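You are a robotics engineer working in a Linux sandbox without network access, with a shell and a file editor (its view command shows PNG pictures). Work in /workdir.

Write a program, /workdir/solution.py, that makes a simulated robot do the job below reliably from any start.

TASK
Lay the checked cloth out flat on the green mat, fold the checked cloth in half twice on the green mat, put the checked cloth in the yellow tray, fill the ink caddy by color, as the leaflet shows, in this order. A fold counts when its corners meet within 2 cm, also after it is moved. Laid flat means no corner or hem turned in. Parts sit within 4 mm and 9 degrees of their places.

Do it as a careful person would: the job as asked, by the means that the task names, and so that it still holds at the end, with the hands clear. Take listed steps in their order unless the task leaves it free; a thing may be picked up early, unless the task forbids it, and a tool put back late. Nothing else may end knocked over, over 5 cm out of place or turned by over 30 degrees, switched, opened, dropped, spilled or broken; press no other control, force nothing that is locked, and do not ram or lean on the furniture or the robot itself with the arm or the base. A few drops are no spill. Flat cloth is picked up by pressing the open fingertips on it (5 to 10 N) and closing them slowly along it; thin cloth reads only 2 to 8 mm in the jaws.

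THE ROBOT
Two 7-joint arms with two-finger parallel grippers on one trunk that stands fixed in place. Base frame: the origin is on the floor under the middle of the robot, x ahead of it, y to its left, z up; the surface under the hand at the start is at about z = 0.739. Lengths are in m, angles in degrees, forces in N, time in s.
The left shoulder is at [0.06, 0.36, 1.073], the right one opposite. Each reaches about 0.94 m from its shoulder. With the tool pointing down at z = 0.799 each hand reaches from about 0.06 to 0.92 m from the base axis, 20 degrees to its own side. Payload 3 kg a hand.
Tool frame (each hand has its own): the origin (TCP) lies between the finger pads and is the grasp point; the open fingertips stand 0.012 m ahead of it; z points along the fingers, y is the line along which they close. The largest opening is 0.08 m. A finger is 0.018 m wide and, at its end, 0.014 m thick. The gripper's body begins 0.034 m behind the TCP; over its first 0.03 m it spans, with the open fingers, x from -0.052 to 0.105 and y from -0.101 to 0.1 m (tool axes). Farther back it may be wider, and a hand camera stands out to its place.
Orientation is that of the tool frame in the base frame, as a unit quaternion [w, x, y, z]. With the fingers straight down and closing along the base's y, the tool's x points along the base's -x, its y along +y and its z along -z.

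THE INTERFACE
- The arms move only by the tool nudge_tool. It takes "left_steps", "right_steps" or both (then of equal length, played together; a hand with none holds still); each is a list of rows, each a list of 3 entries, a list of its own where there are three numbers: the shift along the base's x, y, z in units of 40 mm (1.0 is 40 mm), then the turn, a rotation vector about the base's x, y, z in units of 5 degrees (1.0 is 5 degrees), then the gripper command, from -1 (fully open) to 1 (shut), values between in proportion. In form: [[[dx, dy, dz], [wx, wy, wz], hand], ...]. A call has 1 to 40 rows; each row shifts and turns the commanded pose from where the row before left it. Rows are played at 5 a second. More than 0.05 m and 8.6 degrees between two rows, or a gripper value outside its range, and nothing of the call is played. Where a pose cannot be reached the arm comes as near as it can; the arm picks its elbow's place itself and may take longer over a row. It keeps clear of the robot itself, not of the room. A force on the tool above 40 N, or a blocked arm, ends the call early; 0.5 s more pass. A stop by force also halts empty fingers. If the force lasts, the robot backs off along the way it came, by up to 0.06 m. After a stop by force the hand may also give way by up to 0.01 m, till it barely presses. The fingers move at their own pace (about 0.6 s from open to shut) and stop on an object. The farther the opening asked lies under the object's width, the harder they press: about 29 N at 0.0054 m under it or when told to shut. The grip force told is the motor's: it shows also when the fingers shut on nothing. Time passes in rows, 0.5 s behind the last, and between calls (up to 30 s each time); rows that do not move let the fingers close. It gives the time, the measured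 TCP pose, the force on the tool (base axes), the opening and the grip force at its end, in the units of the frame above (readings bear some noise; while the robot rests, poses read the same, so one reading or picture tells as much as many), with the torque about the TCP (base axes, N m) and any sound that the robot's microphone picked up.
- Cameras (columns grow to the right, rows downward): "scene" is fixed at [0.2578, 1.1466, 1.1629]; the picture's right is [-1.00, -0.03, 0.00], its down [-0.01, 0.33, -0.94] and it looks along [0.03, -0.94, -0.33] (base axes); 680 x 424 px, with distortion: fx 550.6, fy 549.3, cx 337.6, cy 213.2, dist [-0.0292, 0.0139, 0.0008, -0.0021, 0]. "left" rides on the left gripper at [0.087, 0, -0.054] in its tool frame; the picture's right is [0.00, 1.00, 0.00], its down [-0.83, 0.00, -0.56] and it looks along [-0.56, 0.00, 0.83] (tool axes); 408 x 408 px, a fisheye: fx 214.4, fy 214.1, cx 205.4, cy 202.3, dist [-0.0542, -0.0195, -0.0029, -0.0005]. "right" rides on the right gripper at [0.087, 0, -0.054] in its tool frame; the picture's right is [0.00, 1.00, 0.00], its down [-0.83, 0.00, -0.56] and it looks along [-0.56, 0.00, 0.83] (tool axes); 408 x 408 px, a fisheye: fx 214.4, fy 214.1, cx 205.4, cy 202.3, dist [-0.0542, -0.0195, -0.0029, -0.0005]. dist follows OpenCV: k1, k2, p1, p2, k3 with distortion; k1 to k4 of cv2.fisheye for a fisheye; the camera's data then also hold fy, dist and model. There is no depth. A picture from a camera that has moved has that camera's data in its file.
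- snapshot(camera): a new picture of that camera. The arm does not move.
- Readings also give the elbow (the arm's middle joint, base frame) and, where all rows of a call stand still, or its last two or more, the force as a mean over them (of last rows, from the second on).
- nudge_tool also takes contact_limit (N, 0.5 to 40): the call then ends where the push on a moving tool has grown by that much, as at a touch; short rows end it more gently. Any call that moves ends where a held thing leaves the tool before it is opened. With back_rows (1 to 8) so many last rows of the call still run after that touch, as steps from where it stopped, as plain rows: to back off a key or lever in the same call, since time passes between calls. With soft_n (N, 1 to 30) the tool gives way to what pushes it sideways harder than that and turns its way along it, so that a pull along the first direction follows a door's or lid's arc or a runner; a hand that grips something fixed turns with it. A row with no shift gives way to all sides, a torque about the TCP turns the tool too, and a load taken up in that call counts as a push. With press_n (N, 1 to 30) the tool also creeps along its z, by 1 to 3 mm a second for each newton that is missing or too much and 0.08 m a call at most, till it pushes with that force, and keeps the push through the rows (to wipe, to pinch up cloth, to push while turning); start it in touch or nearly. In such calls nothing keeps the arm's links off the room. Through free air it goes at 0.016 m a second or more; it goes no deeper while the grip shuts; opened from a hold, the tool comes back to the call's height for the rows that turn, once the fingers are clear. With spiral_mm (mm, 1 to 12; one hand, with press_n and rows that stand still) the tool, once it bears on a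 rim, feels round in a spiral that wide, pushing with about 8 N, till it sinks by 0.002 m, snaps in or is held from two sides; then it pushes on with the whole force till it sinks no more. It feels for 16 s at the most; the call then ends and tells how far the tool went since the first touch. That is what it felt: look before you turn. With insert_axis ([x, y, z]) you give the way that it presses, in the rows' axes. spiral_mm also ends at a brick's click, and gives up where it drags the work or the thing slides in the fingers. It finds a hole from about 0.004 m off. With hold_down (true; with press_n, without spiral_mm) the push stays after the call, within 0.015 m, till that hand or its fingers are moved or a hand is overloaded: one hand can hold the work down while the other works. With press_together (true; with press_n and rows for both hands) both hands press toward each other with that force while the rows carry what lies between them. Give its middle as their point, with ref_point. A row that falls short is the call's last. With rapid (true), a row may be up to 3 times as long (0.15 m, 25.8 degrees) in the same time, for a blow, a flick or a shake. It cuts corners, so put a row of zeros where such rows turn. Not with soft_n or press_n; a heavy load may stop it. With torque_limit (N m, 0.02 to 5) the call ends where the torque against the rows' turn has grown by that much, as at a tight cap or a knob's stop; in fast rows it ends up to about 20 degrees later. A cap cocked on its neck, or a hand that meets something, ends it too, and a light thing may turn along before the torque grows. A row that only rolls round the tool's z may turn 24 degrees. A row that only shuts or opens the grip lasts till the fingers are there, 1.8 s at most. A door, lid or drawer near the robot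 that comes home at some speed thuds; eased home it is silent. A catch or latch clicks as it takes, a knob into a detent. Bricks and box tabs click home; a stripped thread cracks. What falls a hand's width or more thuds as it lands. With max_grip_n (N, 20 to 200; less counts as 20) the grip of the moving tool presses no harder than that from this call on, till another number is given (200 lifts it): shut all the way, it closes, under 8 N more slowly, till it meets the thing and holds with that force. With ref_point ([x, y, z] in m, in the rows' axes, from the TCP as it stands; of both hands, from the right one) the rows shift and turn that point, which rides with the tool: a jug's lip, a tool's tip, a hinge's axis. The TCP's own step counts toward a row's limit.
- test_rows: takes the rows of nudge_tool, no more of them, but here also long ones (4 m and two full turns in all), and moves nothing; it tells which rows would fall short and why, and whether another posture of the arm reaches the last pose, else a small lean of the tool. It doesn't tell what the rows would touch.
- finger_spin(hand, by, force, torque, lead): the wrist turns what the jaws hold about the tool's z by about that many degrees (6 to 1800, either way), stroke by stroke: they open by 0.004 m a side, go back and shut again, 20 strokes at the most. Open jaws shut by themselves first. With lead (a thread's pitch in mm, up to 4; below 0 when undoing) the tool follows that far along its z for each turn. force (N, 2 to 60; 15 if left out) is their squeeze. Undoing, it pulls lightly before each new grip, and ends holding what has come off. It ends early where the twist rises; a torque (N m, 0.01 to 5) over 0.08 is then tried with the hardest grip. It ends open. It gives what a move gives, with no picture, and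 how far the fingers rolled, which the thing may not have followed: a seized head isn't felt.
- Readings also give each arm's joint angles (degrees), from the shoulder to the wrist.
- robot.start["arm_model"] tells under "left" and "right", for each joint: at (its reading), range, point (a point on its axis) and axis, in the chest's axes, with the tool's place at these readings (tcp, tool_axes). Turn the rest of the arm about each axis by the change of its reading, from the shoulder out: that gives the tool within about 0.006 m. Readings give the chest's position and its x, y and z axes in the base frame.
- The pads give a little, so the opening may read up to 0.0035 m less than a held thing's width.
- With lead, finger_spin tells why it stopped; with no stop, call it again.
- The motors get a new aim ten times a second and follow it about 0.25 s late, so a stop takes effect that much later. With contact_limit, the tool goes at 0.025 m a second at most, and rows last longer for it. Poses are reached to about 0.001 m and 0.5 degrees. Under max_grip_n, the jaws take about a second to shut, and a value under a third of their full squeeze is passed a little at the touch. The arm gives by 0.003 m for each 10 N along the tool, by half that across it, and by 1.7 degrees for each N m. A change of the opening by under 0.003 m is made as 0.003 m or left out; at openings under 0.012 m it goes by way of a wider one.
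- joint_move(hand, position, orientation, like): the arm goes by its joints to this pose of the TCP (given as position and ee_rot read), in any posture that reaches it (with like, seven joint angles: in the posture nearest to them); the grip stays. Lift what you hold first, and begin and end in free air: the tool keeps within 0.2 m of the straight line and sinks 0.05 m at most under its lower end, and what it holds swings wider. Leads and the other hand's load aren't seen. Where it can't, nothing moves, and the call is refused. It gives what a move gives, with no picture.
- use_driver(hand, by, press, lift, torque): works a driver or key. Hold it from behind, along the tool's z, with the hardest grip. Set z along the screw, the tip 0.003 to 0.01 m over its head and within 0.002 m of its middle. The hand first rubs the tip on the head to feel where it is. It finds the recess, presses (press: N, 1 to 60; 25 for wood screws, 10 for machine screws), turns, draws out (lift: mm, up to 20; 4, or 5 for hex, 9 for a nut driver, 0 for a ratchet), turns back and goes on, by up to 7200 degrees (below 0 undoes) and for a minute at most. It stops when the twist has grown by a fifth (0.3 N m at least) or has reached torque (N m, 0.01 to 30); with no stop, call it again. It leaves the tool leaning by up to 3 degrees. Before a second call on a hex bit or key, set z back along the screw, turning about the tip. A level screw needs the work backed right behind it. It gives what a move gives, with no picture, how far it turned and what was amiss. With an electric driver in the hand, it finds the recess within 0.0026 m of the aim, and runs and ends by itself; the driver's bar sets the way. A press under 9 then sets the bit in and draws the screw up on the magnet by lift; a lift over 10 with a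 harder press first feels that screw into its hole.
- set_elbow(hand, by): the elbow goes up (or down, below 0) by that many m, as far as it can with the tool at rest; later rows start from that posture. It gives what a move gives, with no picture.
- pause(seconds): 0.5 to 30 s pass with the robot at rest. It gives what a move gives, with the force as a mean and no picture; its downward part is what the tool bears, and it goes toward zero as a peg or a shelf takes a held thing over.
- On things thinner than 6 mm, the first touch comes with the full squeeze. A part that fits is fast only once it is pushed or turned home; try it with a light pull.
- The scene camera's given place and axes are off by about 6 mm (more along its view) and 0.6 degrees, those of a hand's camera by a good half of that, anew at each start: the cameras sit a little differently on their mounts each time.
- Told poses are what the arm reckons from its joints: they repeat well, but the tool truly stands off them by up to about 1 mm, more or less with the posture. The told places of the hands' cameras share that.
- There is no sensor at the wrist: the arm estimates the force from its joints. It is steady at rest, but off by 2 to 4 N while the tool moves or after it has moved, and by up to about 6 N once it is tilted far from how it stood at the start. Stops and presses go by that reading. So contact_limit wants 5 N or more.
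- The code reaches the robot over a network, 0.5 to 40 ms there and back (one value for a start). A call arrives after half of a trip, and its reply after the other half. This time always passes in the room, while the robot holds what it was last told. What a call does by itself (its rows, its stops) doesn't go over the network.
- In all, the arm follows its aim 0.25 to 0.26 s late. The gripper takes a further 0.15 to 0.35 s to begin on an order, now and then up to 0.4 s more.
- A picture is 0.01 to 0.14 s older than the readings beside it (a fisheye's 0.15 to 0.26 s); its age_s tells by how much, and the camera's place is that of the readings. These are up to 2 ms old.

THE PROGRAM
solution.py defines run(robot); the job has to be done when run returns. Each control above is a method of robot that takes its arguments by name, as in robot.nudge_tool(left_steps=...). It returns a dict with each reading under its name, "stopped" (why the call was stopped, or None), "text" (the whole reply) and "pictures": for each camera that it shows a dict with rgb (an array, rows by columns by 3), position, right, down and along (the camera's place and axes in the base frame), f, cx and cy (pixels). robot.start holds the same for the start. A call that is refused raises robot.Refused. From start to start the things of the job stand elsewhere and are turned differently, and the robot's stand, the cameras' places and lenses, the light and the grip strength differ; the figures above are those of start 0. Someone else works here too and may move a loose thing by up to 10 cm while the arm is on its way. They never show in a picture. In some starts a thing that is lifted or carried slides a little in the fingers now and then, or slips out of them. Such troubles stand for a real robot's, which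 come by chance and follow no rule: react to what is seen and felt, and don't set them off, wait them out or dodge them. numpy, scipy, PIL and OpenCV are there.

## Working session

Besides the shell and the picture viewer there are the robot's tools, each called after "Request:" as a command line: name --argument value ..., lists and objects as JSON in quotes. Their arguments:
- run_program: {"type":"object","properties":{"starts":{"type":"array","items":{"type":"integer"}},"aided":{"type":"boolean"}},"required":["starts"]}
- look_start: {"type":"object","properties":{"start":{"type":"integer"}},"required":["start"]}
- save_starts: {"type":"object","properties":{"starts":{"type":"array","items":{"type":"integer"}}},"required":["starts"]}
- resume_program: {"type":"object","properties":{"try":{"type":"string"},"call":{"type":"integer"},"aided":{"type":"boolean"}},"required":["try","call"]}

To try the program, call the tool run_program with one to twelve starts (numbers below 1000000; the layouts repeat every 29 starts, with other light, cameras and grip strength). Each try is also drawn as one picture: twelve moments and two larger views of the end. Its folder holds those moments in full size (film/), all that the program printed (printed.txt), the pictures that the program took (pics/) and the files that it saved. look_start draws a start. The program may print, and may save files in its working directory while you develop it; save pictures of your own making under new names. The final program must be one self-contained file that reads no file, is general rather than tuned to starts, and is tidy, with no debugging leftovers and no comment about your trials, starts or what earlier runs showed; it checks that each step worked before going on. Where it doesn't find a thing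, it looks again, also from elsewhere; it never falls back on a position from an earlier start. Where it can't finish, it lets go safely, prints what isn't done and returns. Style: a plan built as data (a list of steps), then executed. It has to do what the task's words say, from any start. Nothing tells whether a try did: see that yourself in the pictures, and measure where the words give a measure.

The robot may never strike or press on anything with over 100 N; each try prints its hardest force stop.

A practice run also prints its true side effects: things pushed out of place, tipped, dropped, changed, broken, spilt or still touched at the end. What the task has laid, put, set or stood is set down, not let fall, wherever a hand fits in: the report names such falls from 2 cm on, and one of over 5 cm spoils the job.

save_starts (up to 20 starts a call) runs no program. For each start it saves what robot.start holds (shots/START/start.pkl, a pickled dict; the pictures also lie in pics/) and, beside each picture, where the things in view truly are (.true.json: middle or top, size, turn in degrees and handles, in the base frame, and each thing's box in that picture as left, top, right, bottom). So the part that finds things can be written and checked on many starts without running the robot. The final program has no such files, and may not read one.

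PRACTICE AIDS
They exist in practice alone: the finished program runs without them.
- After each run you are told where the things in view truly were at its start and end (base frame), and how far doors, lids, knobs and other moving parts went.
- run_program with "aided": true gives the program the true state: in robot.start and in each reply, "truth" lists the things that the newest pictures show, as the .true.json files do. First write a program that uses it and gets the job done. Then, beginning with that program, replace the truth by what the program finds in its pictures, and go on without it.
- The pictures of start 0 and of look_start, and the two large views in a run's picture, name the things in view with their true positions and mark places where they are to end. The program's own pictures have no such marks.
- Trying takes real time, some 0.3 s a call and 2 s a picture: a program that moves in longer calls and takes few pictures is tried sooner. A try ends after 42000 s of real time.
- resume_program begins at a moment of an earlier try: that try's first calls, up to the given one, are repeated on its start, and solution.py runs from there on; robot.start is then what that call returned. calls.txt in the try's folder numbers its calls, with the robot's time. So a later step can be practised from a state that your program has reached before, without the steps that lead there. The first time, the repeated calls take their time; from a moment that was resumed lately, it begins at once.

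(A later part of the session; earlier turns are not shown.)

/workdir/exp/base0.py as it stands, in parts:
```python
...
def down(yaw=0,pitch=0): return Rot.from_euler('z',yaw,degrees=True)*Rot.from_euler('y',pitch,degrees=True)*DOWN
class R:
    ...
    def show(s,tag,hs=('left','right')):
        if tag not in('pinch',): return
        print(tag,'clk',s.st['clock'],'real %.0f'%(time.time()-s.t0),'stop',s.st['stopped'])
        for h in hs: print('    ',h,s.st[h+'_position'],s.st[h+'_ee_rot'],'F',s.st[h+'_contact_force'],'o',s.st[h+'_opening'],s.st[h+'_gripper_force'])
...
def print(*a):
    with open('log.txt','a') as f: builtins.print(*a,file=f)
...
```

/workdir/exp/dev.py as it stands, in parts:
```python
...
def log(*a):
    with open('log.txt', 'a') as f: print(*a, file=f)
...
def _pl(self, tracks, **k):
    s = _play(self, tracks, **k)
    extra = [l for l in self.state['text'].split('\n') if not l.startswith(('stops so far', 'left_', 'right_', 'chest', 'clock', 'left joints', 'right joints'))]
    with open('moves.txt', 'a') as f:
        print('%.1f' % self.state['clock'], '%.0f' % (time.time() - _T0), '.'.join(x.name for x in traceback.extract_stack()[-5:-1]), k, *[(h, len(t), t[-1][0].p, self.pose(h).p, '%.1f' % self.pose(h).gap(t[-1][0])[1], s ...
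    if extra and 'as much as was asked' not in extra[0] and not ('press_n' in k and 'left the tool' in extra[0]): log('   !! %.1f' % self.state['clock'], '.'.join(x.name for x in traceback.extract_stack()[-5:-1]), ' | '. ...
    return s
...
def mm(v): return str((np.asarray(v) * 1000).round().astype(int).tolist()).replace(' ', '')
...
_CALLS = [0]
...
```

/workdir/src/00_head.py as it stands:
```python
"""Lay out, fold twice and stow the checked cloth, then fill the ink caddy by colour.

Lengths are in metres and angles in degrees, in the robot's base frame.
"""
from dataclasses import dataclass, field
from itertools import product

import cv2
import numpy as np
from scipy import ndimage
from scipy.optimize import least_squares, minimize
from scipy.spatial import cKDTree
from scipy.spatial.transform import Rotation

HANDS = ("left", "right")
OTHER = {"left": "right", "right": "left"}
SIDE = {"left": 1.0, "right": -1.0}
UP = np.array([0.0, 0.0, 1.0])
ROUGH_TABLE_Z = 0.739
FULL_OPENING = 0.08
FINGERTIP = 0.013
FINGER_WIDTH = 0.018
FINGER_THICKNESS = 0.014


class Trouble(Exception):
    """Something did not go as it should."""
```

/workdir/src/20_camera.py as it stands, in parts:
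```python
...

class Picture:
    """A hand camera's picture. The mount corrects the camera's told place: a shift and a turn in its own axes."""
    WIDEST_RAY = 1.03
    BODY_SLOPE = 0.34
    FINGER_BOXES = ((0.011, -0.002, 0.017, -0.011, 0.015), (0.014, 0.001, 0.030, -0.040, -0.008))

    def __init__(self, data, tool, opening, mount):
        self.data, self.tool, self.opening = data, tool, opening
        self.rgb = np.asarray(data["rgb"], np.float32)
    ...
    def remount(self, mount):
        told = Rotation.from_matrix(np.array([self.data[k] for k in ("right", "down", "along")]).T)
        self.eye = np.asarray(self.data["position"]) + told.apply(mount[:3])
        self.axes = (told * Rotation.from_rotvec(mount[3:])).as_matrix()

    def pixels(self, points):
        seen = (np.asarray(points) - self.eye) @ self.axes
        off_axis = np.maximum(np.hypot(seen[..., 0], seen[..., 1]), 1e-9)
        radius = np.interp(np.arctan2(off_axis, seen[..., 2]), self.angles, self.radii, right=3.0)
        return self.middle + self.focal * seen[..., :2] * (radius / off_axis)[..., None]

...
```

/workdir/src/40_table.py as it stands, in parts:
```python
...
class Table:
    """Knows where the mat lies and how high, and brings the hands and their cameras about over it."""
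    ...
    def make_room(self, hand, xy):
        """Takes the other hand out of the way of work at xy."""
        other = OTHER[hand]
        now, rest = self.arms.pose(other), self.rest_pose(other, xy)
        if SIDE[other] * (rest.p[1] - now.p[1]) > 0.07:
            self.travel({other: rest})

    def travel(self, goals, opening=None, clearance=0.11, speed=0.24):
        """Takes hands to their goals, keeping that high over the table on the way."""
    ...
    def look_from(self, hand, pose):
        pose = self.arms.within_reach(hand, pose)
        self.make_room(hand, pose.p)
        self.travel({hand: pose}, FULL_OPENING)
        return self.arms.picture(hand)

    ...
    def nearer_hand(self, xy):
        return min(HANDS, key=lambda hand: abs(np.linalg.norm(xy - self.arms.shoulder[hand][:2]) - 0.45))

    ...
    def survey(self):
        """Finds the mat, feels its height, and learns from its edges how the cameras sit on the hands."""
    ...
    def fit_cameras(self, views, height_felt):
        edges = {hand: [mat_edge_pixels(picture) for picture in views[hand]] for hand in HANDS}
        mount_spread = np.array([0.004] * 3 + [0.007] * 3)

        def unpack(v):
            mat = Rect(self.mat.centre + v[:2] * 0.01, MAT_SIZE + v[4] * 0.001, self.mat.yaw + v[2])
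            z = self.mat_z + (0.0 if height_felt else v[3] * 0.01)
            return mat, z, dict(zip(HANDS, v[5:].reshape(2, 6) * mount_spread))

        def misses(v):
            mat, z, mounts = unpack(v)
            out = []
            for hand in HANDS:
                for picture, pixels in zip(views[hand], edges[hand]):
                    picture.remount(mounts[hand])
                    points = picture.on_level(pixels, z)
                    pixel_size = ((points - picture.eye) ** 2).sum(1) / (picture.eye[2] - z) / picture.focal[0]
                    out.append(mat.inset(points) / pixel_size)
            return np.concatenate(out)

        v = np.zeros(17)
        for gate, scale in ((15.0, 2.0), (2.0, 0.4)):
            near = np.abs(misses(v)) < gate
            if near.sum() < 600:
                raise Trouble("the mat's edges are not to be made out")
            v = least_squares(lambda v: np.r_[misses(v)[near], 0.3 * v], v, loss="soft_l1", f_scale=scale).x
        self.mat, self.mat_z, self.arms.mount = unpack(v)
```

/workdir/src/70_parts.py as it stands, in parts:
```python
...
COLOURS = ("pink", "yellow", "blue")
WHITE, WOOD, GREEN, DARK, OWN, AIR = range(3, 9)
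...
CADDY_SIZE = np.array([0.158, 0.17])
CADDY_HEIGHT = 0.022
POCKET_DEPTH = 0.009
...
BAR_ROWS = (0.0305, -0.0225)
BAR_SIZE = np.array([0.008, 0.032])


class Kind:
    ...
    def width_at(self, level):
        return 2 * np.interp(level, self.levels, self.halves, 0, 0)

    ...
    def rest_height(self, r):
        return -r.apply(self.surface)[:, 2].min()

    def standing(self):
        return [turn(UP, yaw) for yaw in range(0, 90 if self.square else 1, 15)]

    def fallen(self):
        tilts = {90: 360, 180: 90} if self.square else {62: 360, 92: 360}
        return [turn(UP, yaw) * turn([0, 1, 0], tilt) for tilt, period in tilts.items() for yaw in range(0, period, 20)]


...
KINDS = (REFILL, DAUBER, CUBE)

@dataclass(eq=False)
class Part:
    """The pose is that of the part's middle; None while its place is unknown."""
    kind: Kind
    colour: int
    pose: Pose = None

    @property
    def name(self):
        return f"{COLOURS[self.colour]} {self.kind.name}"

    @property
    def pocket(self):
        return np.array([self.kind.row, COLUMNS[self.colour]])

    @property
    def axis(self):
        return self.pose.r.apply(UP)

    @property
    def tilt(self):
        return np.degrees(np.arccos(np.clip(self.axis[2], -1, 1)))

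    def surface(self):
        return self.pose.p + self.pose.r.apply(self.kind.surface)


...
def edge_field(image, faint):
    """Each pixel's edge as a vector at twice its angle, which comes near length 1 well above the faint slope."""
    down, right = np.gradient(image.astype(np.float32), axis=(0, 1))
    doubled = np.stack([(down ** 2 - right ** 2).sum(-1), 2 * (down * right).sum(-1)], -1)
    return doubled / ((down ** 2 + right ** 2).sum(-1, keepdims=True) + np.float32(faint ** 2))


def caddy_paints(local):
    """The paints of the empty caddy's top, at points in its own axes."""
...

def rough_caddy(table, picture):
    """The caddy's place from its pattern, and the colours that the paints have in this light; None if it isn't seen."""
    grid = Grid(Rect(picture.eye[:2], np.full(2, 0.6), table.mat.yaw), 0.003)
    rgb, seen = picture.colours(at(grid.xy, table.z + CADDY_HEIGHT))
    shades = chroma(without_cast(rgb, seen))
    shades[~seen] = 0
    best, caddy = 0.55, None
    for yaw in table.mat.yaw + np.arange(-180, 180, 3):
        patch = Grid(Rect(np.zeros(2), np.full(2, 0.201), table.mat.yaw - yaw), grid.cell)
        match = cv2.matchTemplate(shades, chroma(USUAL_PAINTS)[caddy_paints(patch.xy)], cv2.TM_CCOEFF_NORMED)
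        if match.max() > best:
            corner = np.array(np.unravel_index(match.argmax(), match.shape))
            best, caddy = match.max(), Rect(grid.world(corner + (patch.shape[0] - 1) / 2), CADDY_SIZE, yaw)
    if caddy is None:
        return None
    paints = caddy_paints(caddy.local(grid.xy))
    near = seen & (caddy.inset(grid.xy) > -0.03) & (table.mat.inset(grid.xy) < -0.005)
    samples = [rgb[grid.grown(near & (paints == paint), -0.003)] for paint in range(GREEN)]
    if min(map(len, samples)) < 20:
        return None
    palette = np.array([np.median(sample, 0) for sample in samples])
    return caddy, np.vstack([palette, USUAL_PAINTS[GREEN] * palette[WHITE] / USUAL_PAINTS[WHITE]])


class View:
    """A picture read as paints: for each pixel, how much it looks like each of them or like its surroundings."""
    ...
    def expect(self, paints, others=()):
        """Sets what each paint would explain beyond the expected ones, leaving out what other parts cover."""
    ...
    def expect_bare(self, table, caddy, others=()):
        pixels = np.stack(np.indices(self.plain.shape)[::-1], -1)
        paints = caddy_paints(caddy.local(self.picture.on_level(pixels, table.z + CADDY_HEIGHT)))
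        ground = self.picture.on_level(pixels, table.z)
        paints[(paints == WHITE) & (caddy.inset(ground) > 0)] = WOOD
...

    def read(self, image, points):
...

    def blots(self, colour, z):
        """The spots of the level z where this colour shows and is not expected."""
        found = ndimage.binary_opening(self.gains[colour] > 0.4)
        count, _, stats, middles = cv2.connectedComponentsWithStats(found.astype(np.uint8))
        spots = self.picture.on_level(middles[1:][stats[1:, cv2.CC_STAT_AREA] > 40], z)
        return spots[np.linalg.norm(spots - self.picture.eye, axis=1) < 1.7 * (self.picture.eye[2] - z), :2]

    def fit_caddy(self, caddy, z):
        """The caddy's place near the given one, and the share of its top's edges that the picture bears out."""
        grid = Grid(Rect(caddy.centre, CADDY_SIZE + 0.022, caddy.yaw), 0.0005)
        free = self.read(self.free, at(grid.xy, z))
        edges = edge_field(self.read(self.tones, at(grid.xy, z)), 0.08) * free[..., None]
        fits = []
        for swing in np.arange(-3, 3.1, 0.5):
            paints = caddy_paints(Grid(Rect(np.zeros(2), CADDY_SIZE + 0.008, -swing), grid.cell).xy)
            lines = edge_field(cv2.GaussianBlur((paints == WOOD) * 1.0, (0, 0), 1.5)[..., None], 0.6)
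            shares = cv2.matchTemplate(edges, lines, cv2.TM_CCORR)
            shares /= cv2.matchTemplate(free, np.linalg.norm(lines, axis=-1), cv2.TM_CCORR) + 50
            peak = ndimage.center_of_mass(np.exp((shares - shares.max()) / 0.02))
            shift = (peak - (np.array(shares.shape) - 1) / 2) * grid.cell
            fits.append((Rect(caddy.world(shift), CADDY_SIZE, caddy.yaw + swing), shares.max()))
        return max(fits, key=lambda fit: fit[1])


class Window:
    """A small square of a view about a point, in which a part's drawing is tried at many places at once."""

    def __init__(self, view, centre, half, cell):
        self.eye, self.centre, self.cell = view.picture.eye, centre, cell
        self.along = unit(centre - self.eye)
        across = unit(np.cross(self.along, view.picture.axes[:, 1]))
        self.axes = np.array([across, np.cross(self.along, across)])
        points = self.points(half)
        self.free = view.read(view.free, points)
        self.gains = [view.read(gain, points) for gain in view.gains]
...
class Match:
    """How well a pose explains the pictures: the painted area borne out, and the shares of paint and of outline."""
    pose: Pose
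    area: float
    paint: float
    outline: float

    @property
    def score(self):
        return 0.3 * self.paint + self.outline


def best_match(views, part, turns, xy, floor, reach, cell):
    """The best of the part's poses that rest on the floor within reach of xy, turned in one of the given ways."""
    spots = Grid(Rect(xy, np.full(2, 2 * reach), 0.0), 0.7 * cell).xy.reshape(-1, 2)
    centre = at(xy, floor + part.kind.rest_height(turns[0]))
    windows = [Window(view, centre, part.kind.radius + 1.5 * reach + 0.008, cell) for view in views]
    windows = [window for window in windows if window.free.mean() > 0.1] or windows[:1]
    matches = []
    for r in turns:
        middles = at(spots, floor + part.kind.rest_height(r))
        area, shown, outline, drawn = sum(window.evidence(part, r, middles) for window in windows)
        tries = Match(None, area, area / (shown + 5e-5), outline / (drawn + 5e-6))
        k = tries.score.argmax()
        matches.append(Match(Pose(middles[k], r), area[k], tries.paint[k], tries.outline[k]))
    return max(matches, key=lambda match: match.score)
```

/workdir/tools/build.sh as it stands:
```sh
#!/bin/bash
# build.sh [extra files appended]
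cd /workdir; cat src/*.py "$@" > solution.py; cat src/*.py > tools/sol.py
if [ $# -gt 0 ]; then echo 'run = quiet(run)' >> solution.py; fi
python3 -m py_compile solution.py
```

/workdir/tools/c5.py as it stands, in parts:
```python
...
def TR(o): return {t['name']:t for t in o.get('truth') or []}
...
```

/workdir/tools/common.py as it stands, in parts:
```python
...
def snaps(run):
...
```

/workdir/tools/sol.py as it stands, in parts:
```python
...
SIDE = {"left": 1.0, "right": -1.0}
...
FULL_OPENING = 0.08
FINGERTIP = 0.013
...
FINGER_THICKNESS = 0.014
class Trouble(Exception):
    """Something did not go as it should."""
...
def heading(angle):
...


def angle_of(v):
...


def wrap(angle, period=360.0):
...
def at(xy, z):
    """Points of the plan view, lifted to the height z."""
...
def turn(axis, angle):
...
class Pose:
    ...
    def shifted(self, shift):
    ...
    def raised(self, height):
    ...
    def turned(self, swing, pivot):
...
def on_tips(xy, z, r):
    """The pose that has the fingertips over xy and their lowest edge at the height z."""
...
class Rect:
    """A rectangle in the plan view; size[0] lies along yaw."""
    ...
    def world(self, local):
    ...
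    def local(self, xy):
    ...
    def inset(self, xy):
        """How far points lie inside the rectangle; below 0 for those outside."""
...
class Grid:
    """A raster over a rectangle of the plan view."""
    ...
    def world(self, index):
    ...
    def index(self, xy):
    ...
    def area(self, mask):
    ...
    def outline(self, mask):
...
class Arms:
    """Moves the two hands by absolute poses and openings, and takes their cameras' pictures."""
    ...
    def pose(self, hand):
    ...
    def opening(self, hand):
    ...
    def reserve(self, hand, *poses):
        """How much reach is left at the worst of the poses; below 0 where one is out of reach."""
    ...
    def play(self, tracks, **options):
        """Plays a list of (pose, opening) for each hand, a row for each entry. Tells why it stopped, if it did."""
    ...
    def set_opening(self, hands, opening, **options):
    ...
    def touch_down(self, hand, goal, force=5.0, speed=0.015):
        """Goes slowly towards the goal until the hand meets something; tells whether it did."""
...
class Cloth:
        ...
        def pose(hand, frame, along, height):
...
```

```bash
cd /workdir && python3 - <<'E'
s=open('src/70_parts.py').read()
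i=s.index('    def fit_caddy(self');j=s.index('\n\nclass Window')
s=s[:i]+'''    def fit_caddy(self, caddy, z):
        """The caddy's place near the given one, and the share of its lengthwise or crosswise edges, if less, that show."""
        grid = Grid(Rect(caddy.centre, CADDY_SIZE + 0.022, caddy.yaw), FINE)
        free = self.read(self.free, at(grid.xy, z))
        edges = edge_field(self.read(self.tones, at(grid.xy, z)), 0.08) * free[..., None]
        fits = []
        for swing in np.arange(-3, 3.1, 0.5):
            shares = np.array([cv2.matchTemplate(edges, lines, cv2.TM_CCORR)
                               / (cv2.matchTemplate(free, np.linalg.norm(lines, axis=-1), cv2.TM_CCORR) + 25)
                               for lines in caddy_edges(swing)])
            both = shares.mean(0)
            peak = ndimage.center_of_mass(np.exp((both - both.max()) / 0.02))
            moved = Rect(caddy.world((peak - (np.array(both.shape) - 1) / 2) * FINE), CADDY_SIZE, caddy.yaw + swing)
            fits.append((both.max(), moved, shares.min(0).flat[both.argmax()]))
        return max(fits, key=lambda fit: fit[0])[1:]
'''+s[j:]
s=s.replace('''def rough_caddy(table''','''@cache
def caddy_edges(swing):
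    """The edges of the caddy's top when it is turned by swing: the crosswise ones and the lengthwise ones."""
    paints = caddy_paints(Grid(Rect(np.zeros(2), CADDY_SIZE + 0.008, -swing), FINE).xy)
    lines = edge_field(cv2.GaussianBlur((paints == WOOD) * 1.0, (0, 0), 1.5)[..., None], 0.6)
    return lines * (lines[..., :1] > 0), lines * (lines[..., :1] < 0)


def rough_caddy(table''')
s=s.replace("BAR_SIZE = np.array([0.008, 0.032])\n","BAR_SIZE = np.array([0.008, 0.032])\nFINE, COARSE = 0.0005, 0.0012\n")
s+='''

def refined(views, part, match, floor, cell):
    """The match improved by small turns of the part."""
    for step in (8.0, 4.0, 2.0):
        r = match.pose.r
        swings = [turn(UP, 0)]
        if part.kind.square or r.apply(UP)[2] < 0.99:
            swings += [turn(UP, step), turn(UP, -step)]
        if not part.kind.square and r.apply(UP)[2] < 0.99:
            swings += [turn(np.cross(UP, r.apply(UP)), angle) for angle in (step, -step)]
        if len(swings) > 1 or step == 2.0:
            match = best_match(views, part, [swing * r for swing in swings], match.pose.p[:2], floor, 0.004, cell)
    return match
'''
open('src/70_parts.py','w').write(s)
s=open('src/00_head.py').read()
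s=s.replace("from itertools","from functools import cache\nfrom itertools").replace("dataclass, field","dataclass")
open('src/00_head.py','w').write(s)
E
tools/build.sh; cd tools; cat > c10.py <<'E'
from c6 import *
for run in sys.argv[1:]:
  S=snaps(run);ks=(10,14,15) if run<'1' and run>'06' else (12,15,16);t=TB(S[ks[0]][1]);cad,pal=rough_caddy(t,P(S[ks[0]][1]));t0=time.time()
  vs=[View(P(S[k][1]),pal).expect_bare(t,cad) for k in ks];T={}
  for k in ks: T.update(TR(S[k][1]))
  print(run)
  for c in range(3):
    seeds=[];out=[]
    for xy in np.concatenate([v.blots(c,t.z+0.025) for v in vs[::-1]]):
      if all(np.linalg.norm(xy-s)>0.015 for s in seeds): seeds.append(xy)
    for xy in seeds:
      ms=[best_match(vs,Part(k,c),k.standing(),xy,t.z,0.018,COARSE) for k in KINDS]
      n=min((n for n in T if n.startswith(COLOURS[c]) and 'centre' in T[n]),key=lambda n:np.linalg.norm(xy-T[n]['centre'][:2]));d=np.linalg.norm(xy-T[n]['centre'][:2])
      out.append('%s%d:'%(n.split()[-1][0],d*1000)+'/'.join('%d,%d'%(m.paint*100,m.outline*100) for m in ms))
      if T[n].get('tilt',0)>8 and d<0.02:
        for k in KINDS:
          t1=time.time();m=refined(vs,Part(k,c),best_match(vs,Part(k,c),k.fallen(),xy,t.z,0.025,COARSE),t.z,COARSE);print('   fallen',k.name,(m.pose.p-T[n]['centre'])*1000,Part(k,c,m.pose).tilt,m.paint,m.outline,time.time()-t1)
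    print('  ',*out)
  print('%.0f s'%(time.time()-t0))
E
export OMP_NUM_THREADS=1; python3 c10.py 062_start{8,11} 023_start13 >/tmp/o1 2>&1 & python3 c10.py 062_start{20,25} 023_start7 > /tmp/o2 2>&1; wait; cat /tmp/o1 /tmp/o2
```

```text
062_start8
   c12:50,23/8,26/74,60 r24:-3,18/-29,17/-42,7 d7:50,32/73,51/-15,17 r3:53,43/-17,30/-43,13 r53:-18,3/-36,6/-30,9 d25:17,7/22,13/-24,6 d8:55,30/72,50/-19,19
   c7:38,31/13,35/64,75 r6:62,53/-24,33/-48,17 d3:79,38/85,60/3,18 r74:0,30/14,50/-38,19 d91:-19,43/0,62/-45,22 c15:34,32/13,35/62,73 r20:-10,26/-33,26/-48,11 d73:-19,43/0,62/-43,21 r73:0,32/12,48/-37,18 d352:55,47/31,37/26,37
   c16:57,35/16,33/72,69 d9:29,43/54,64/-30,22 r64:-34,2/-44,5/-47,8 r21:-15,25/-45,24/-53,3 r6:25,50/-39,32/-54,12 c0:48,35/16,35/72,69 d8:31,41/53,63/-30,22 r267:-7,30/9,36/-17,45 r310:21,23/16,31/0,40
4 s
062_start11
   c12:60,14/10,26/80,62 d19:54,18/64,41/-11,16 r23:53,33/-17,27/-31,9 d9:61,22/69,45/-14,16 r10:68,46/-10,34/-24,9 c8:54,17/12,27/80,62 r16:67,41/-15,32/-36,11 r28:30,25/-7,27/-27,11 r310:53,41/33,48/65,43
   c4:48,33/17,33/70,61 r3:54,55/-9,40/-47,14 d14:71,35/80,56/3,15 r18:50,53/-9,39/-45,13 d26:70,35/72,50/4,14
   r8:38,58/-43,35/-65,17 c13:62,34/7,32/63,67 d10:33,43/57,65/-29,27 d131:-34,2/-45,9/-59,12 d159:-14,10/-44,18/-23,50 r23:-6,26/-51,22/-61,11
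4 s
023_start13
   c12:62,20/6,29/73,63 r28:-22,16/-28,12/-54,7 r2:74,50/-9,29/-39,15 d6:66,28/78,59/-9,19 d62:-44,0/-46,7/-45,2 r17:69,48/-9,30/-42,13 c12:61,21/5,27/73,61 d25:32,6/26,9/-7,8 d81:-42,9/-49,7/-64,12 d89:-13,5/-30,11/-19,36 d90:-7,5/-32,11/-16,34 d131:-14,5/-25,9/-31,27 d179:-34,10/-35,12/-38,16 d339:25,25/31,28/19,33
   r46:-22,10/-35,17/-39,18 c12:45,17/21,25/65,68 r1:57,56/-13,39/-49,18 d25:51,26/44,26/2,15 d7:68,40/88,68/9,25 c21:45,19/18,28/61,66 c25:41,15/22,22/51,52 r26:-31,1/-63,11/-50,1 r102:-8,3/-27,7/-21,33 r115:-52,6/-60,2/-79,14
   d3:52,42/61,68/-19,22 r92:-40,1/-50,0/-53,5 r1:29,63/-39,43/-65,13 c13:41,20/-1,28/64,70 c13:44,21/-2,32/64,70
4 s
062_start20
   r2:55,47/-38,35/-56,17 c12:41,18/-1,30/69,58 r18:49,44/-36,33/-55,12 d27:31,15/16,20/-26,9 d7:76,33/85,59/-10,21 d98:-29,0/-50,7/-50,9 r20:47,42/-38,32/-54,15 d361:61,25/57,26/17,32
   c1:41,26/3,35/67,75 d6:47,39/66,65/-23,19 r18:58,58/-13,41/-50,18 r0:61,64/-13,42/-49,18 r34:-35,1/-34,5/-49,9 r20:55,57/-14,40/-50,16 r313:42,33/49,34/37,36
   r2:27,64/-56,44/-47,34 c20:50,35/13,40/67,76 d10:37,39/57,72/-32,20 d95:-46,4/-70,14/-52,7 c6:46,34/15,37/70,76 r27:-64,16/-68,14/-61,9 d276:43,31/20,42/18,38
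3 s
062_start25
   d58:-43,10/-43,18/-57,16 c5:40,19/6,26/65,51 d4:60,24/67,50/-3,18 r25:10,23/-41,28/-46,13 r2:42,41/-30,34/-45,15 r33:-25,17/-36,17/-41,12 c12:38,20/6,27/62,52 c27:27,9/1,14/8,11 r17:43,40/-31,36/-46,17 r26:-18,21/-36,20/-41,14 r46:1,2/-31,12/-22,36 r87:6,12/-25,16/-4,37 r103:-4,15/-5,15/-25,30 r138:0,13/-5,15/-24,30 r154:-8,11/-18,8/-17,20 c15:42,18/4,27/65,52 d75:-59,6/-60,7/-81,11 d116:-59,6/-56,3/-82,11 d209:-44,3/-48,-2/-85,22 d257:-42,-2/-72,0/-82,11 r244:63,28/42,31/16,42 r293:52,19/55,15/-2,25 r318:58,20/61,16/36,38 r283:71,19/53,26/19,36 r310:61,13/45,15/37,25 r340:46,22/35,30/26,39
   c10:37,22/9,31/67,72 d14:40,37/65,57/-16,26 r3:43,53/-8,43/-51,23 r112:13,10/-30,17/-13,37 r143:14,11/-24,20/-5,35 r159:5,11/3,9/-15,35 r190:5,9/-7,7/-13,28 c6:41,23/9,30/70,73 r97:-6,5/-28,10/-21,32 r137:16,11/-23,20/-5,35
   fallen refill [ 2.43 -2.15 -2.05] 65.99999999999997 0.41668507 0.44544187 1.028191089630127
   fallen dauber [-0.93 -3.83 -0.32] 63.99999999999998 -0.3643352 0.26899248 0.770596981048584
   fallen cube [ -0.09  -7.19 -13.8 ] 180.0 -0.70260984 0.27933902 0.38541173934936523
   d2:54,44/51,64/-19,25 c16:45,21/3,32/64,68 d149:-36,0/-47,1/-51,5 r2:-16,4/-37,10/-52,20 r156:-19,10/-38,15/-28,48 r156:2,17/-35,24/-12,43 r165:-10,18/-18,17/-35,39 r170:-20,18/-18,17/-33,33 c5:47,24/1,28/68,71 r144:-44,2/-54,0/-52,4 r23:-15,7/-41,6/-48,19 r21:-14,4/-36,6/-45,18 r215:-17,22/-11,35/-25,49 r249:6,16/0,33/-11,40 r274:15,15/4,17/-12,33
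10 s
023_start7
   c1:48,17/7,20/78,65 r3:79,57/-17,32/-40,17 r20:72,50/-16,31/-42,16 d31:16,12/18,18/-11,12 d8:60,27/88,60/-3,20 d148:-23,0/-43,7/-44,0 d21:56,25/81,48/-4,16 r22:59,44/-21,26/-41,13 c18:50,16/6,18/70,55 d147:-22,3/-32,1/-45,1 r25:-2,15/-35,17/-45,9
   c10:55,25/8,27/62,65 r3:73,63/-7,40/-41,16 r45:-6,43/6,65/-38,21 d3:83,40/86,71/16,17 r77:-36,6/-39,4/-49,2 d90:5,29/24,58/-27,19 r20:25,30/-17,31/-38,12 d69:-1,42/10,70/-37,20 r82:-30,4/-32,2/-48,2
   r1:48,65/-33,33/-45,16 c3:48,30/12,32/72,70 c27:46,21/5,20/23,18 d9:49,45/70,71/-16,20 c18:43,31/12,32/72,69 c22:37,21/9,26/45,39
4 s
```

```bash
cd /workdir && cat > src/80_caddy.py <<'E'


# ---------------------------------------------------------------- filling the caddy

BODY_CORNERS = np.array(list(product((-0.052, 0.105), (-0.101, 0.101), (-0.034, -0.1))))


def hand_clearance(pose, opening, points, floor):
    """How far the fingers and the gripper's body stay from the points, and the body from the floor."""
    x, y, z = pose.r.inv().apply(points - pose.p).T
    low, high = BODY_CORNERS.min(0), BODY_CORNERS.max(0)
    thickness = np.clip(FINGER_THICKNESS + 0.33 * (FINGERTIP - z), FINGER_THICKNESS, 0.027)
    fingers = np.maximum.reduce([np.abs(x) - 0.0105, np.abs(y) - opening / 2 - thickness, z - FINGERTIP + 0.008])
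    body = np.maximum.reduce([low[0] - x, x - high[0], np.abs(y) - high[1], z - high[2]])
    return min(fingers.min(), body.min(), pose.p[2] + pose.r.apply(BODY_CORNERS)[:, 2].min() - floor)


class Caddy:
    """Knows where the caddy and its parts are."""
    EXPECTED = ((0.1, -0.33), (0.02, -0.22), (0.02, -0.45), (0.1, 0.0), (-0.1, -0.33), (0.1, -0.55))
    SEARCH_ROUNDS = (((-0.07, 0.0), (-0.19, 0.075), (-0.19, -0.075)),
                     ((-0.2, -0.2), (-0.05, -0.17), (0.06, -0.08), (0.06, 0.08), (-0.05, 0.17), (-0.2, 0.2)),
                     ((-0.2, 0.33), (-0.03, 0.31), (-0.25, 0.0), (-0.03, -0.31), (-0.2, -0.33)))

    def __init__(self, table):
        self.table, self.arms = table, table.arms
        self.parts = [Part(kind, colour) for kind in KINDS for colour in range(len(COLOURS))]
        self.seated = []
        self.hand = self.rect = self.palette = None

    @property
    def top(self):
        return self.table.z + CADDY_HEIGHT

    def loose(self):
        return [part for part in self.parts if part not in self.seated]

    def others(self, part=None):
        return [other for other in self.parts if other is not part and other.pose]

    def seat_of(self, part):
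        return Pose(at(self.rect.world(part.pocket), self.top - POCKET_DEPTH + part.kind.height / 2), turn(UP, self.rect.yaw))

    def floor_at(self, xy):
        if self.rect.inset(xy) > 0:
            return self.top
        return self.table.mat_z if self.table.mat.inset(xy) > 0 else self.table.z

    def obstacles(self, part):
        """Points on the other parts, on the caddy and on a slope behind it, where the leaflet stands."""
        slope = Grid(Rect(np.array([0.2, 0.2]), np.array([0.2, 0.7]), 0.0), 0.015).xy.reshape(-1, 2)
        return np.concatenate([at(Grid(self.rect, 0.006).xy.reshape(-1, 2), self.top),
                               at(self.rect.world(slope), self.table.z + 1.5 * (slope[:, 0] - 0.1)),
                               *(other.surface() for other in self.others(part))])

    def view(self):
        return View(self.arms.picture(self.hand), self.palette)

    def look_at(self, local, height=0.2):
        return View(self.table.look_at(self.hand, self.rect.world(local), height, self.table.mat.yaw), self.palette)

    def follow(self, view):
        """Corrects the caddy's place by a view; tells whether the caddy is still about where it was."""
        rect, share = view.expect(WOOD, self.others()).fit_caddy(self.rect, self.top)
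        if share < 0.2:
            return False
        self.rect = rect
        for part in self.seated:
            part.pose = self.seat_of(part)
        return True

    def find(self):
        table = self.table
        spots = ([self.rect.centre] if self.rect else []) + list(table.mat.world(self.EXPECTED))
        for spot in spots:
            hand = self.hand or table.nearer_hand(spot)
            picture = table.look_at(hand, spot, 0.22, table.mat.yaw)
            found = rough_caddy(table, picture)
            if found:
                self.hand, self.rect = hand, found[0]
                self.palette = found[1] if self.palette is None else self.palette
                if self.follow(View(picture, self.palette)):
                    return
        raise Trouble("the caddy is not to be seen")

    def fit_camera(self):
        """Turns the hand over the caddy, and corrects the camera's mount so that all its views agree."""
        arms, hand = self.arms, self.hand
        pictures, corners = [], []
        for swing, ahead, height in ((-55, 0.0, 0.1), (0, 0.09, 0.15), (0, 0.02, 0.1), (55, 0.0, 0.1), (120, 0.0, 0.11)):
            yaw = self.rect.yaw - swing * SIDE[hand]
            pose = Pose(at(self.rect.centre + ahead * heading(yaw), self.table.z + height), facing(yaw))
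            view = View(self.table.look_from(hand, pose), self.palette).expect(WOOD)
            z, rect, share = max(((z, *view.fit_caddy(self.rect, z)) for z in self.top + np.arange(-3, 4) * 0.0015),
                                 key=lambda fit: fit[2])
            if share > 0.3:
                pictures.append(view.picture)
                corners.append(view.picture.pixels(at(rect.world(self.rect.local(self.rect.corners()) * 0.6), z)))

        def misses(v):
            rect = Rect(self.rect.centre + v[:2] / 100, CADDY_SIZE * 0.6, self.rect.yaw + 3 * v[2])
            for picture in pictures:
                picture.remount(v[3:] * MOUNT_SPREAD)
            return np.r_[np.ravel([picture.pixels(at(rect.corners(), self.top)) for picture in pictures]) - np.ravel(corners), 0.8 * v]

        if len(pictures) >= 4:
            arms.mount[hand] = least_squares(misses, np.zeros(9), loss="soft_l1").x[3:] * MOUNT_SPREAD

    def candidates(self, views, colour):
        """The spots where a part of this colour may be."""
        spots = []
        for xy in np.concatenate([view.blots(colour, self.table.z + 0.025) for view in views]):
            if all(np.linalg.norm(xy - spot) > 0.015 for spot in spots):
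                spots.append(xy)
        return spots

    def identify(self, views, fallen):
        """Gives each part whose place is unknown the pose that the views bear out best, if any."""
        for view in views:
            view.expect_bare(self.table, self.rect, self.others())
        offers = []
        for part in (part for part in self.parts if part.pose is None):
            turns = part.kind.standing() + (part.kind.fallen() if fallen else [])
            for xy in self.candidates(views, part.colour):
                near = sorted(views, key=lambda view: np.linalg.norm(view.picture.eye[:2] - xy))[:3]
                floors = {self.floor_at(xy + shift) for shift in 0.012 * heading(np.arange(0, 360, 90)).T}
                for floor in floors:
                    match = best_match(near, part, turns, xy, floor, 0.025 if fallen else 0.018, COARSE)
                    if match.paint > 0.1 and match.outline > 0.3:
                        offers.append((part, refined(near, part, match, floor, COARSE)))
        for part, match in sorted(offers, key=lambda offer: -offer[1].paint - offer[1].outline):
            taken = any(np.linalg.norm((other.pose.p - match.pose.p)[:2]) < 0.021 for other in self.others())
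            if part.pose is None and not taken and match.paint > 0.15 and match.outline > (0.38 if fallen else 0.48):
                part.pose = match.pose

    def find_parts(self):
        """Finds all parts that are not in their pockets, looking farther and farther about the caddy."""
        for part in self.loose():
            part.pose = None
        views = []
        for spots in self.SEARCH_ROUNDS:
            views += [self.look_at(local) for local in spots]
            for fallen in (False, True):
                self.identify(views, fallen)
                if all(part.pose for part in self.parts):
                    return

    def confirm_loose(self, part):
        """Corrects the part's place by a close look; tells whether it is still there."""
        views = [self.view().expect_bare(self.table, self.rect, self.others(part))]
        floor = part.pose.p[2] - part.kind.rest_height(part.pose.r)
        match = best_match(views, part, [part.pose.r], part.pose.p[:2], floor, 0.005, COARSE)
        match = refined(views, part, match, floor, FINE)
        if match.paint < 0.1 or match.outline < 0.33:
            return False
        part.pose = match.pose
        return True

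    def confirm_seated(self, part, views):
        seat = self.seat_of(part)
        for view in views:
            view.expect_bare(self.table, self.rect, self.others(part))
        match = best_match(views, part, [seat.r], seat.p[:2], self.top - POCKET_DEPTH, 0.008, FINE)
        return match.outline > 0.36 and np.linalg.norm(match.pose.p - seat.p) < 0.0035


@dataclass
class Transfer:
    """A way to move a part: the pose to take it in, and the hand's orientation as it is put down."""
    part: Part
    pick: Pose
    r: Rotation
    strain: float
    spot: np.ndarray = None


class Filler:
    """The step of the job that puts the parts into the caddy."""
    LEANS = (0, 7, -7, 14, -14, 21, -22, -30, -40)
    HOVER = 0.1
    SLACK = 0.014

    def __init__(self, table):
        self.table, self.arms, self.caddy = table, table.arms, Caddy(table)

    @property
    def hand(self):
        return self.caddy.hand

    def over(self, pose):
        return pose.raised(max(self.table.z + self.HOVER - pose.p[2], 0.055))

    def grip_width(self, part):
        return part.kind.width if part.kind.square else part.kind.width_at(part.kind.grip)

    def strain(self, pose, opening, obstacles):
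        """How awkward a pose is for the hand; infinite where it cannot be had."""
        clearance = hand_clearance(pose, opening, obstacles, self.table.z)
        if clearance < 0.0015 or self.arms.reserve(self.hand, pose, self.over(pose)) < 0.008:
            return np.inf
        return (max(1 - clearance / 0.012, 0) * 2 + np.hypot(*pose.r.apply(UP)[:2]) * 3
                + (wrap(pose.yaw - self.caddy.rect.yaw) / 150) ** 2)

    def picks(self, part):
        """The poses that the part can be taken in, each with its strain."""
        kind, obstacles = part.kind, self.caddy.obstacles(part)
        floor = part.pose.p[2] - kind.rest_height(part.pose.r)
        if kind.square:
            yaws = [angle_of(axis) + flip for axis in part.pose.r.as_matrix().T[:2] if abs(axis[2]) < 0.2 for flip in (90, 270)]
        else:
            yaws = self.caddy.rect.yaw + np.arange(0, 360, 15) if part.upright else angle_of(part.axis) + np.array([0, 180])
        poses = []
        for r in (facing(yaw, lean) for yaw, lean in product(yaws, self.LEANS)):
            if kind.square and part.upright:
                poses.append(on_tips(part.pose.p, part.pose.p[2] + kind.grip - FINGERTIP, r))
            else:
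                spot = part.pose.p + part.axis * (0.0 if kind.square else kind.grip)
                poses.append(Pose(at(spot, max(spot[2], on_tips(spot, floor + 0.002, r).p[2])), r))
        strains = [self.strain(pose, self.grip_width(part) + self.SLACK, obstacles) for pose in poses]
        return [(pose, strain) for pose, strain in zip(poses, strains) if strain < np.inf]

    def holding_pose(self, part, pick, r, xy, floor):
        """The hand's pose, turned to r, when the part taken at pick rests on the floor at xy."""
        swing = r * pick.r.inv()
        return Pose(at(xy, floor + part.kind.rest_height(swing * part.pose.r)) + swing.apply(pick.p - part.pose.p), r)

    def into_pocket(self, part):
        """The easiest transfer of the part straight into its pocket, or None."""
        caddy, obstacles, options = self.caddy, self.caddy.obstacles(part), []
        for pick, strain in self.picks(part) if part.upright else ():
            for swing in (0, 90, -90, 180) if part.kind.square else (0, 20, -20, 45, -45):
                r = turn(UP, caddy.rect.yaw + swing - pick.yaw) * pick.r
                place = self.holding_pose(part, pick, r, caddy.rect.world(part.pocket), caddy.top - POCKET_DEPTH)
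                options.append(Transfer(part, pick, r, strain + self.strain(place, self.grip_width(part) + 0.006, obstacles)))
        return min((option for option in options if option.strain < np.inf), key=lambda option: option.strain, default=None)

    def onto_mat(self, part):
        """The easiest transfer of the part to a free spot of the mat that leaves it most nearly upright, or None."""
        mat, obstacles, options = self.table.mat, self.caddy.obstacles(part), []
        spots = Grid(Rect(mat.centre, mat.size - 0.12, mat.yaw), 0.02).xy.reshape(-1, 2)
        room = np.minimum(cKDTree(obstacles[:, :2]).query(spots)[0], 0.14)
        spot = spots[np.argmin(np.abs(np.linalg.norm(spots - self.arms.shoulder[self.hand][:2], axis=1) - 0.52)
                               + 0.3 * np.linalg.norm(spots - part.pose.p[:2], axis=1) - 3 * room)]
        bearing = self.arms.bearing(self.hand, spot)
        picks = sorted(self.picks(part), key=lambda option: option[1])
        for pick, strain in picks[:1] if part.upright else picks:
            for swing, lean in product((0, 60, -60, 120), [None] if part.upright else range(-56, 31, 4)):
                yaw = bearing - swing * SIDE[self.hand]
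                r = turn(UP, yaw - pick.yaw) * pick.r if lean is None else facing(yaw, lean)
                tilt = np.degrees(np.arccos(np.clip((r * pick.r.inv()).apply(part.axis)[2], -1, 1)))
                if tilt < max(part.tilt - 45, 12):
                    place = self.holding_pose(part, pick, r, spot, self.table.mat_z)
                    options.append(Transfer(part, pick, r, strain + tilt / 2 + self.strain(place, 0.05, obstacles), spot))
        return min((option for option in options if option.strain < np.inf), key=lambda option: option.strain, default=None)

    def next_transfer(self):
        """The next move: the leaflet's next kind goes into its pockets, by way of the mat where it must."""
        loose = self.caddy.loose()
        due = [part for part in loose if part.kind is loose[0].kind and part.pose]
        if not due:
            raise Trouble(f"the {loose[0].name} is not to be seen")
        neighbours = sorted((part for part in loose if part.pose), key=lambda part: np.linalg.norm(part.pose.p - due[0].pose.p))
        for way, parts in ((self.into_pocket, due), (self.onto_mat, due), *((self.onto_mat, [part]) for part in neighbours[1:3])):
            options = [option for option in map(way, parts) if option]
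            if options:
                return min(options, key=lambda option: option.strain)
        raise Trouble(f"the fingers find no way to the {due[0].name}")

    def check_hold(self, part):
        if abs(self.arms.opening(self.hand) - self.grip_width(part)) > 0.0065:
            raise Trouble(f"the {part.name} is not in the fingers")

    def take(self, transfer):
        """Takes the part after a close look, and makes the transfer's pick the pose that it was taken in."""
        arms, hand, part = self.arms, self.hand, transfer.part
        self.table.make_room(hand, part.pose.p)
        self.table.travel({hand: self.over(transfer.pick)}, self.grip_width(part) + self.SLACK, self.HOVER)
        seen = part.pose
        if not self.caddy.confirm_loose(part):
            raise Trouble(f"the {part.name} is no longer where it was")
        swing = turn(UP, (part.pose.r * seen.r.inv()).as_rotvec(degrees=True)[2])
        pick = transfer.pick.turned(swing, seen.p).shifted(at(part.pose.p - seen.p, 0))
        arms.move({hand: self.over(pick).raised(-0.01)}, 0.05, within=0.0015)
        if arms.touch_down(hand, pick, 7.0, 0.025):
            raise Trouble(f"the fingers met something beside the {part.name}")
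        arms.set_opening([hand], 0.0)
        transfer.pick = arms.pose(hand)
        closing = transfer.pick.r.apply([0, 1, 0])
        part.pose = part.pose.shifted(closing * (closing @ (transfer.pick.p - part.pose.p)))
        self.check_hold(part)

    def carry(self, transfer, goal):
        """Takes the held part to the hand's goal, just high enough over what stands on the way."""
        arms, hand, part = self.arms, self.hand, transfer.part
        start, obstacles = arms.pose(hand), self.caddy.obstacles(part)
        beside = cKDTree(np.linspace(start.p[:2], goal.p[:2], 40)).query(obstacles[:, :2])[0]
        hanging = transfer.pick.p[2] - part.pose.p[2] + (part.kind.height / 2 if part.upright else part.kind.radius)
        z = max(obstacles[beside < 0.032, 2].max(initial=self.table.mat_z) + hanging + 0.015,
                obstacles[beside < 0.05, 2].max(initial=self.table.mat_z) + FINGERTIP + 0.012, start.p[2], goal.p[2])
        self.table.make_room(hand, goal.p)
        self.table.travel({hand: goal}, clearance=z - self.table.z, speed=0.15)
        self.check_hold(part)

    def let_go(self, wider):
        arms, hand = self.arms, self.hand
        arms.set_opening([hand], arms.opening(hand) + wider)
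        arms.move({hand: self.over(arms.pose(hand))}, 0.1)

    def set_down(self, transfer, spot):
        """Sets the held part on the mat, where it settles on its foot if it is upright enough."""
        place = self.holding_pose(transfer.part, transfer.pick, transfer.r, spot, self.table.mat_z)
        self.carry(transfer, place.raised(0.025))
        self.arms.touch_down(self.hand, place.raised(-0.003), 5.0)
        self.let_go(0.02)

    def insert(self, transfer):
        """Lowers the held part into its pocket, feeling for it if need be; tells whether it went in."""
        arms, hand, caddy, part = self.arms, self.hand, self.caddy, transfer.part
        yaw = caddy.rect.yaw

        def place():
            r = turn(UP, caddy.rect.yaw - yaw) * transfer.r
            return self.holding_pose(part, transfer.pick, r, caddy.rect.world(part.pocket), caddy.top - POCKET_DEPTH)

        self.carry(transfer, place().raised(POCKET_DEPTH + 0.035))
        if not caddy.follow(caddy.view()):
            caddy.find()
            return False
        arms.move({hand: place().raised(POCKET_DEPTH + 0.015)}, 0.05, within=0.001)
        arms.touch_down(hand, place().raised(-0.001), 6.0)
        if arms.pose(hand).p[2] > place().p[2] + 0.004:
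            arms.play({hand: [(arms.pose(hand), 0.0)] * 3}, press_n=8, spiral_mm=6)
        self.check_hold(part)
        return arms.pose(hand).p[2] < place().p[2] + 0.004

    def move(self, transfer):
        """Does a transfer; tells whether the part is then seen to sit in its pocket."""
        caddy, part = self.caddy, transfer.part
        aside = transfer if transfer.spot is not None else self.onto_mat(part)
        self.take(transfer)
        if transfer is aside or not self.insert(transfer):
            self.set_down(transfer, aside.spot if aside else part.pose.p[:2])
            return False
        self.let_go(0.007)
        part.pose = caddy.seat_of(part)
        view = caddy.view()
        return caddy.follow(view) and caddy.confirm_seated(part, [view])

    def fill(self):
        caddy = self.caddy
        calibrated = caddy.rect is not None
        caddy.find()
        if not calibrated:
            caddy.fit_camera()
        caddy.find_parts()
        for _ in range(3 * len(caddy.parts)):
            if not caddy.loose():
                return
            transfer = self.next_transfer()
            if self.move(transfer):
                caddy.seated.append(transfer.part)
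            else:
                caddy.find()
                caddy.find_parts()

    def is_filled(self):
        caddy = self.caddy
        caddy.find()
        views = [caddy.look_at((-0.07, aside), 0.18) for aside in (0.035, -0.035)]
        caddy.seated = [part for part in caddy.parts if caddy.confirm_seated(part, views)]
        return not caddy.loose()
E
python3 - <<'E'
s=open('/workdir/src/70_parts.py').read()
s=s.replace('''    def surface(self):
        return self.pose.p + self.pose.r.apply(self.kind.surface)''','''    @property
    def upright(self):
        return self.tilt < 8

    def surface(self):
        return self.pose.p + self.pose.r.apply(self.kind.surface)''')
s=s.replace("< 1.7 * (self.picture.eye[2] - z)","< 1.45 * (self.picture.eye[2] - z)")
s=s.replace('''the painted area borne out, and the shares of paint and of outline."""
    pose: Pose
    area: float
''','''the shares of the part's paint and of its outline that they bear out."""
    pose: Pose
''').replace("Match(None, area, area /","Match(None, area /").replace("r), area[k], tries","r), tries")
open('/workdir/src/70_parts.py','w').write(s)
s=open('/workdir/src/40_table.py').read()
s=s.replace("        mount_spread = np.array([0.004] * 3 + [0.007] * 3)\n","").replace("* mount_spread","* MOUNT_SPREAD")
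s=s.replace("0.3 * v], v, loss","1.5 * v], v, loss") if 0 else s
s=s.replace("self.travel({hand: pose}, FULL_OPENING)\n","self.travel({hand: pose}, FULL_OPENING if self.arms.asked_opening[hand] else 0.0)\n")
open('/workdir/src/40_table.py','w').write(s)
s=open('/workdir/src/20_camera.py').read()
s=s.replace("class Picture:","MOUNT_SPREAD = np.array([0.003] * 3 + [0.005] * 3)\n\n\nclass Picture:")
open('/workdir/src/20_camera.py','w').write(s)
E
cat > exp/devp.py <<'E'
# ---- parts hooks
def _tp(part):
    t = TRUTH.get(part.name.replace('refill', 'ink refill').replace('cube', 'ink cube'))
    return t
def _err(part):
    t = _tp(part)
    return (mm(part.pose.p - t['centre']) + (' tilt %d/%d' % (part.tilt, t['tilt']) if t['tilt'] + part.tilt > 3 else '')) if t and part.pose else '-' if part.pose else 'NONE'
def after(cls, name, f):
    g = getattr(cls, name)
    def _w(self, *a, **k):
        r = g(self, *a, **k); f(self, r, *a); return r
    setattr(cls, name, _w)
_LM = [None]
_bm = best_match
def best_match(*a):
    _LM[0] = _bm(*a); return _LM[0]
_SH = [0]
after(View, 'fit_caddy', lambda s, r, *a: _SH.__setitem__(0, r[1]))
after(Caddy, 'fit_camera', lambda s, r: log('mount', (s.arms.mount[s.hand] * 1000).round(1)))
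after(Caddy, 'find', lambda s, r: log('%.0f c%d caddy' % (s.arms.state['clock'], _CALLS[0]), mm(s.table.mat.local(s.rect.centre)), '%.2f' % _SH[0]))
after(Caddy, 'find_parts', lambda s, r: log('%.0f c%d #%d parts' % (s.arms.state['clock'], _CALLS[0], _N[0]), *[_err(p) for p in s.loose()]))
after(Caddy, 'confirm_loose', lambda s, r, p: log('%.0f c%d #%d' % (s.arms.state['clock'], _CALLS[0], _N[0]), p.name, r, _err(p), '%.2f %.2f' % (_LM[0].paint, _LM[0].outline), 'yaw %.0f lean %.0f' % (s.arms.pose(s.hand).yaw, np.degrees(np.arcsin(-s.arms.pose(s.hand).r.apply([1, 0, 0])[2])))))
after(Caddy, 'confirm_seated', lambda s, r, p, v: log('    seated', p.name, r, mm((_LM[0].pose.p - s.seat_of(p).p)[:2]), '%.2f' % _LM[0].outline, 'cad %.2f' % _SH[0]))
after(Filler, 'set_down', lambda s, r, *a: log('    set down'))
E
cat > exp/e31.py <<'E'
def run(robot):
    a=Arms(robot);t=Table(a);t.survey();f=Filler(t)
    for k in range(5):
        try:
            f.fill()
            if f.is_filled(): log('FILLED %.0f'%a.state['clock']);break
        except Trouble as e:
            log('TROUBLE',e)
            if a.asked_opening[f.hand]==0: f.let_go(0.02)
E
sed -i "s/' | '.join(extra)\[:170\]/' | '.join(extra)[:110]/; s/log('   !! %.1f' % self.state\['clock'\], '.'.join(x.name for x in traceback.extract_stack()\[-5:-1\])/log('   !! %.1f' % self.state['clock'], '.'.join(x.name for x in traceback.extract_stack()[-4:-1])/" exp/dev.py
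tools/build.sh exp/dev.py exp/devp.py exp/e31.py
```

```text
(no output)
```

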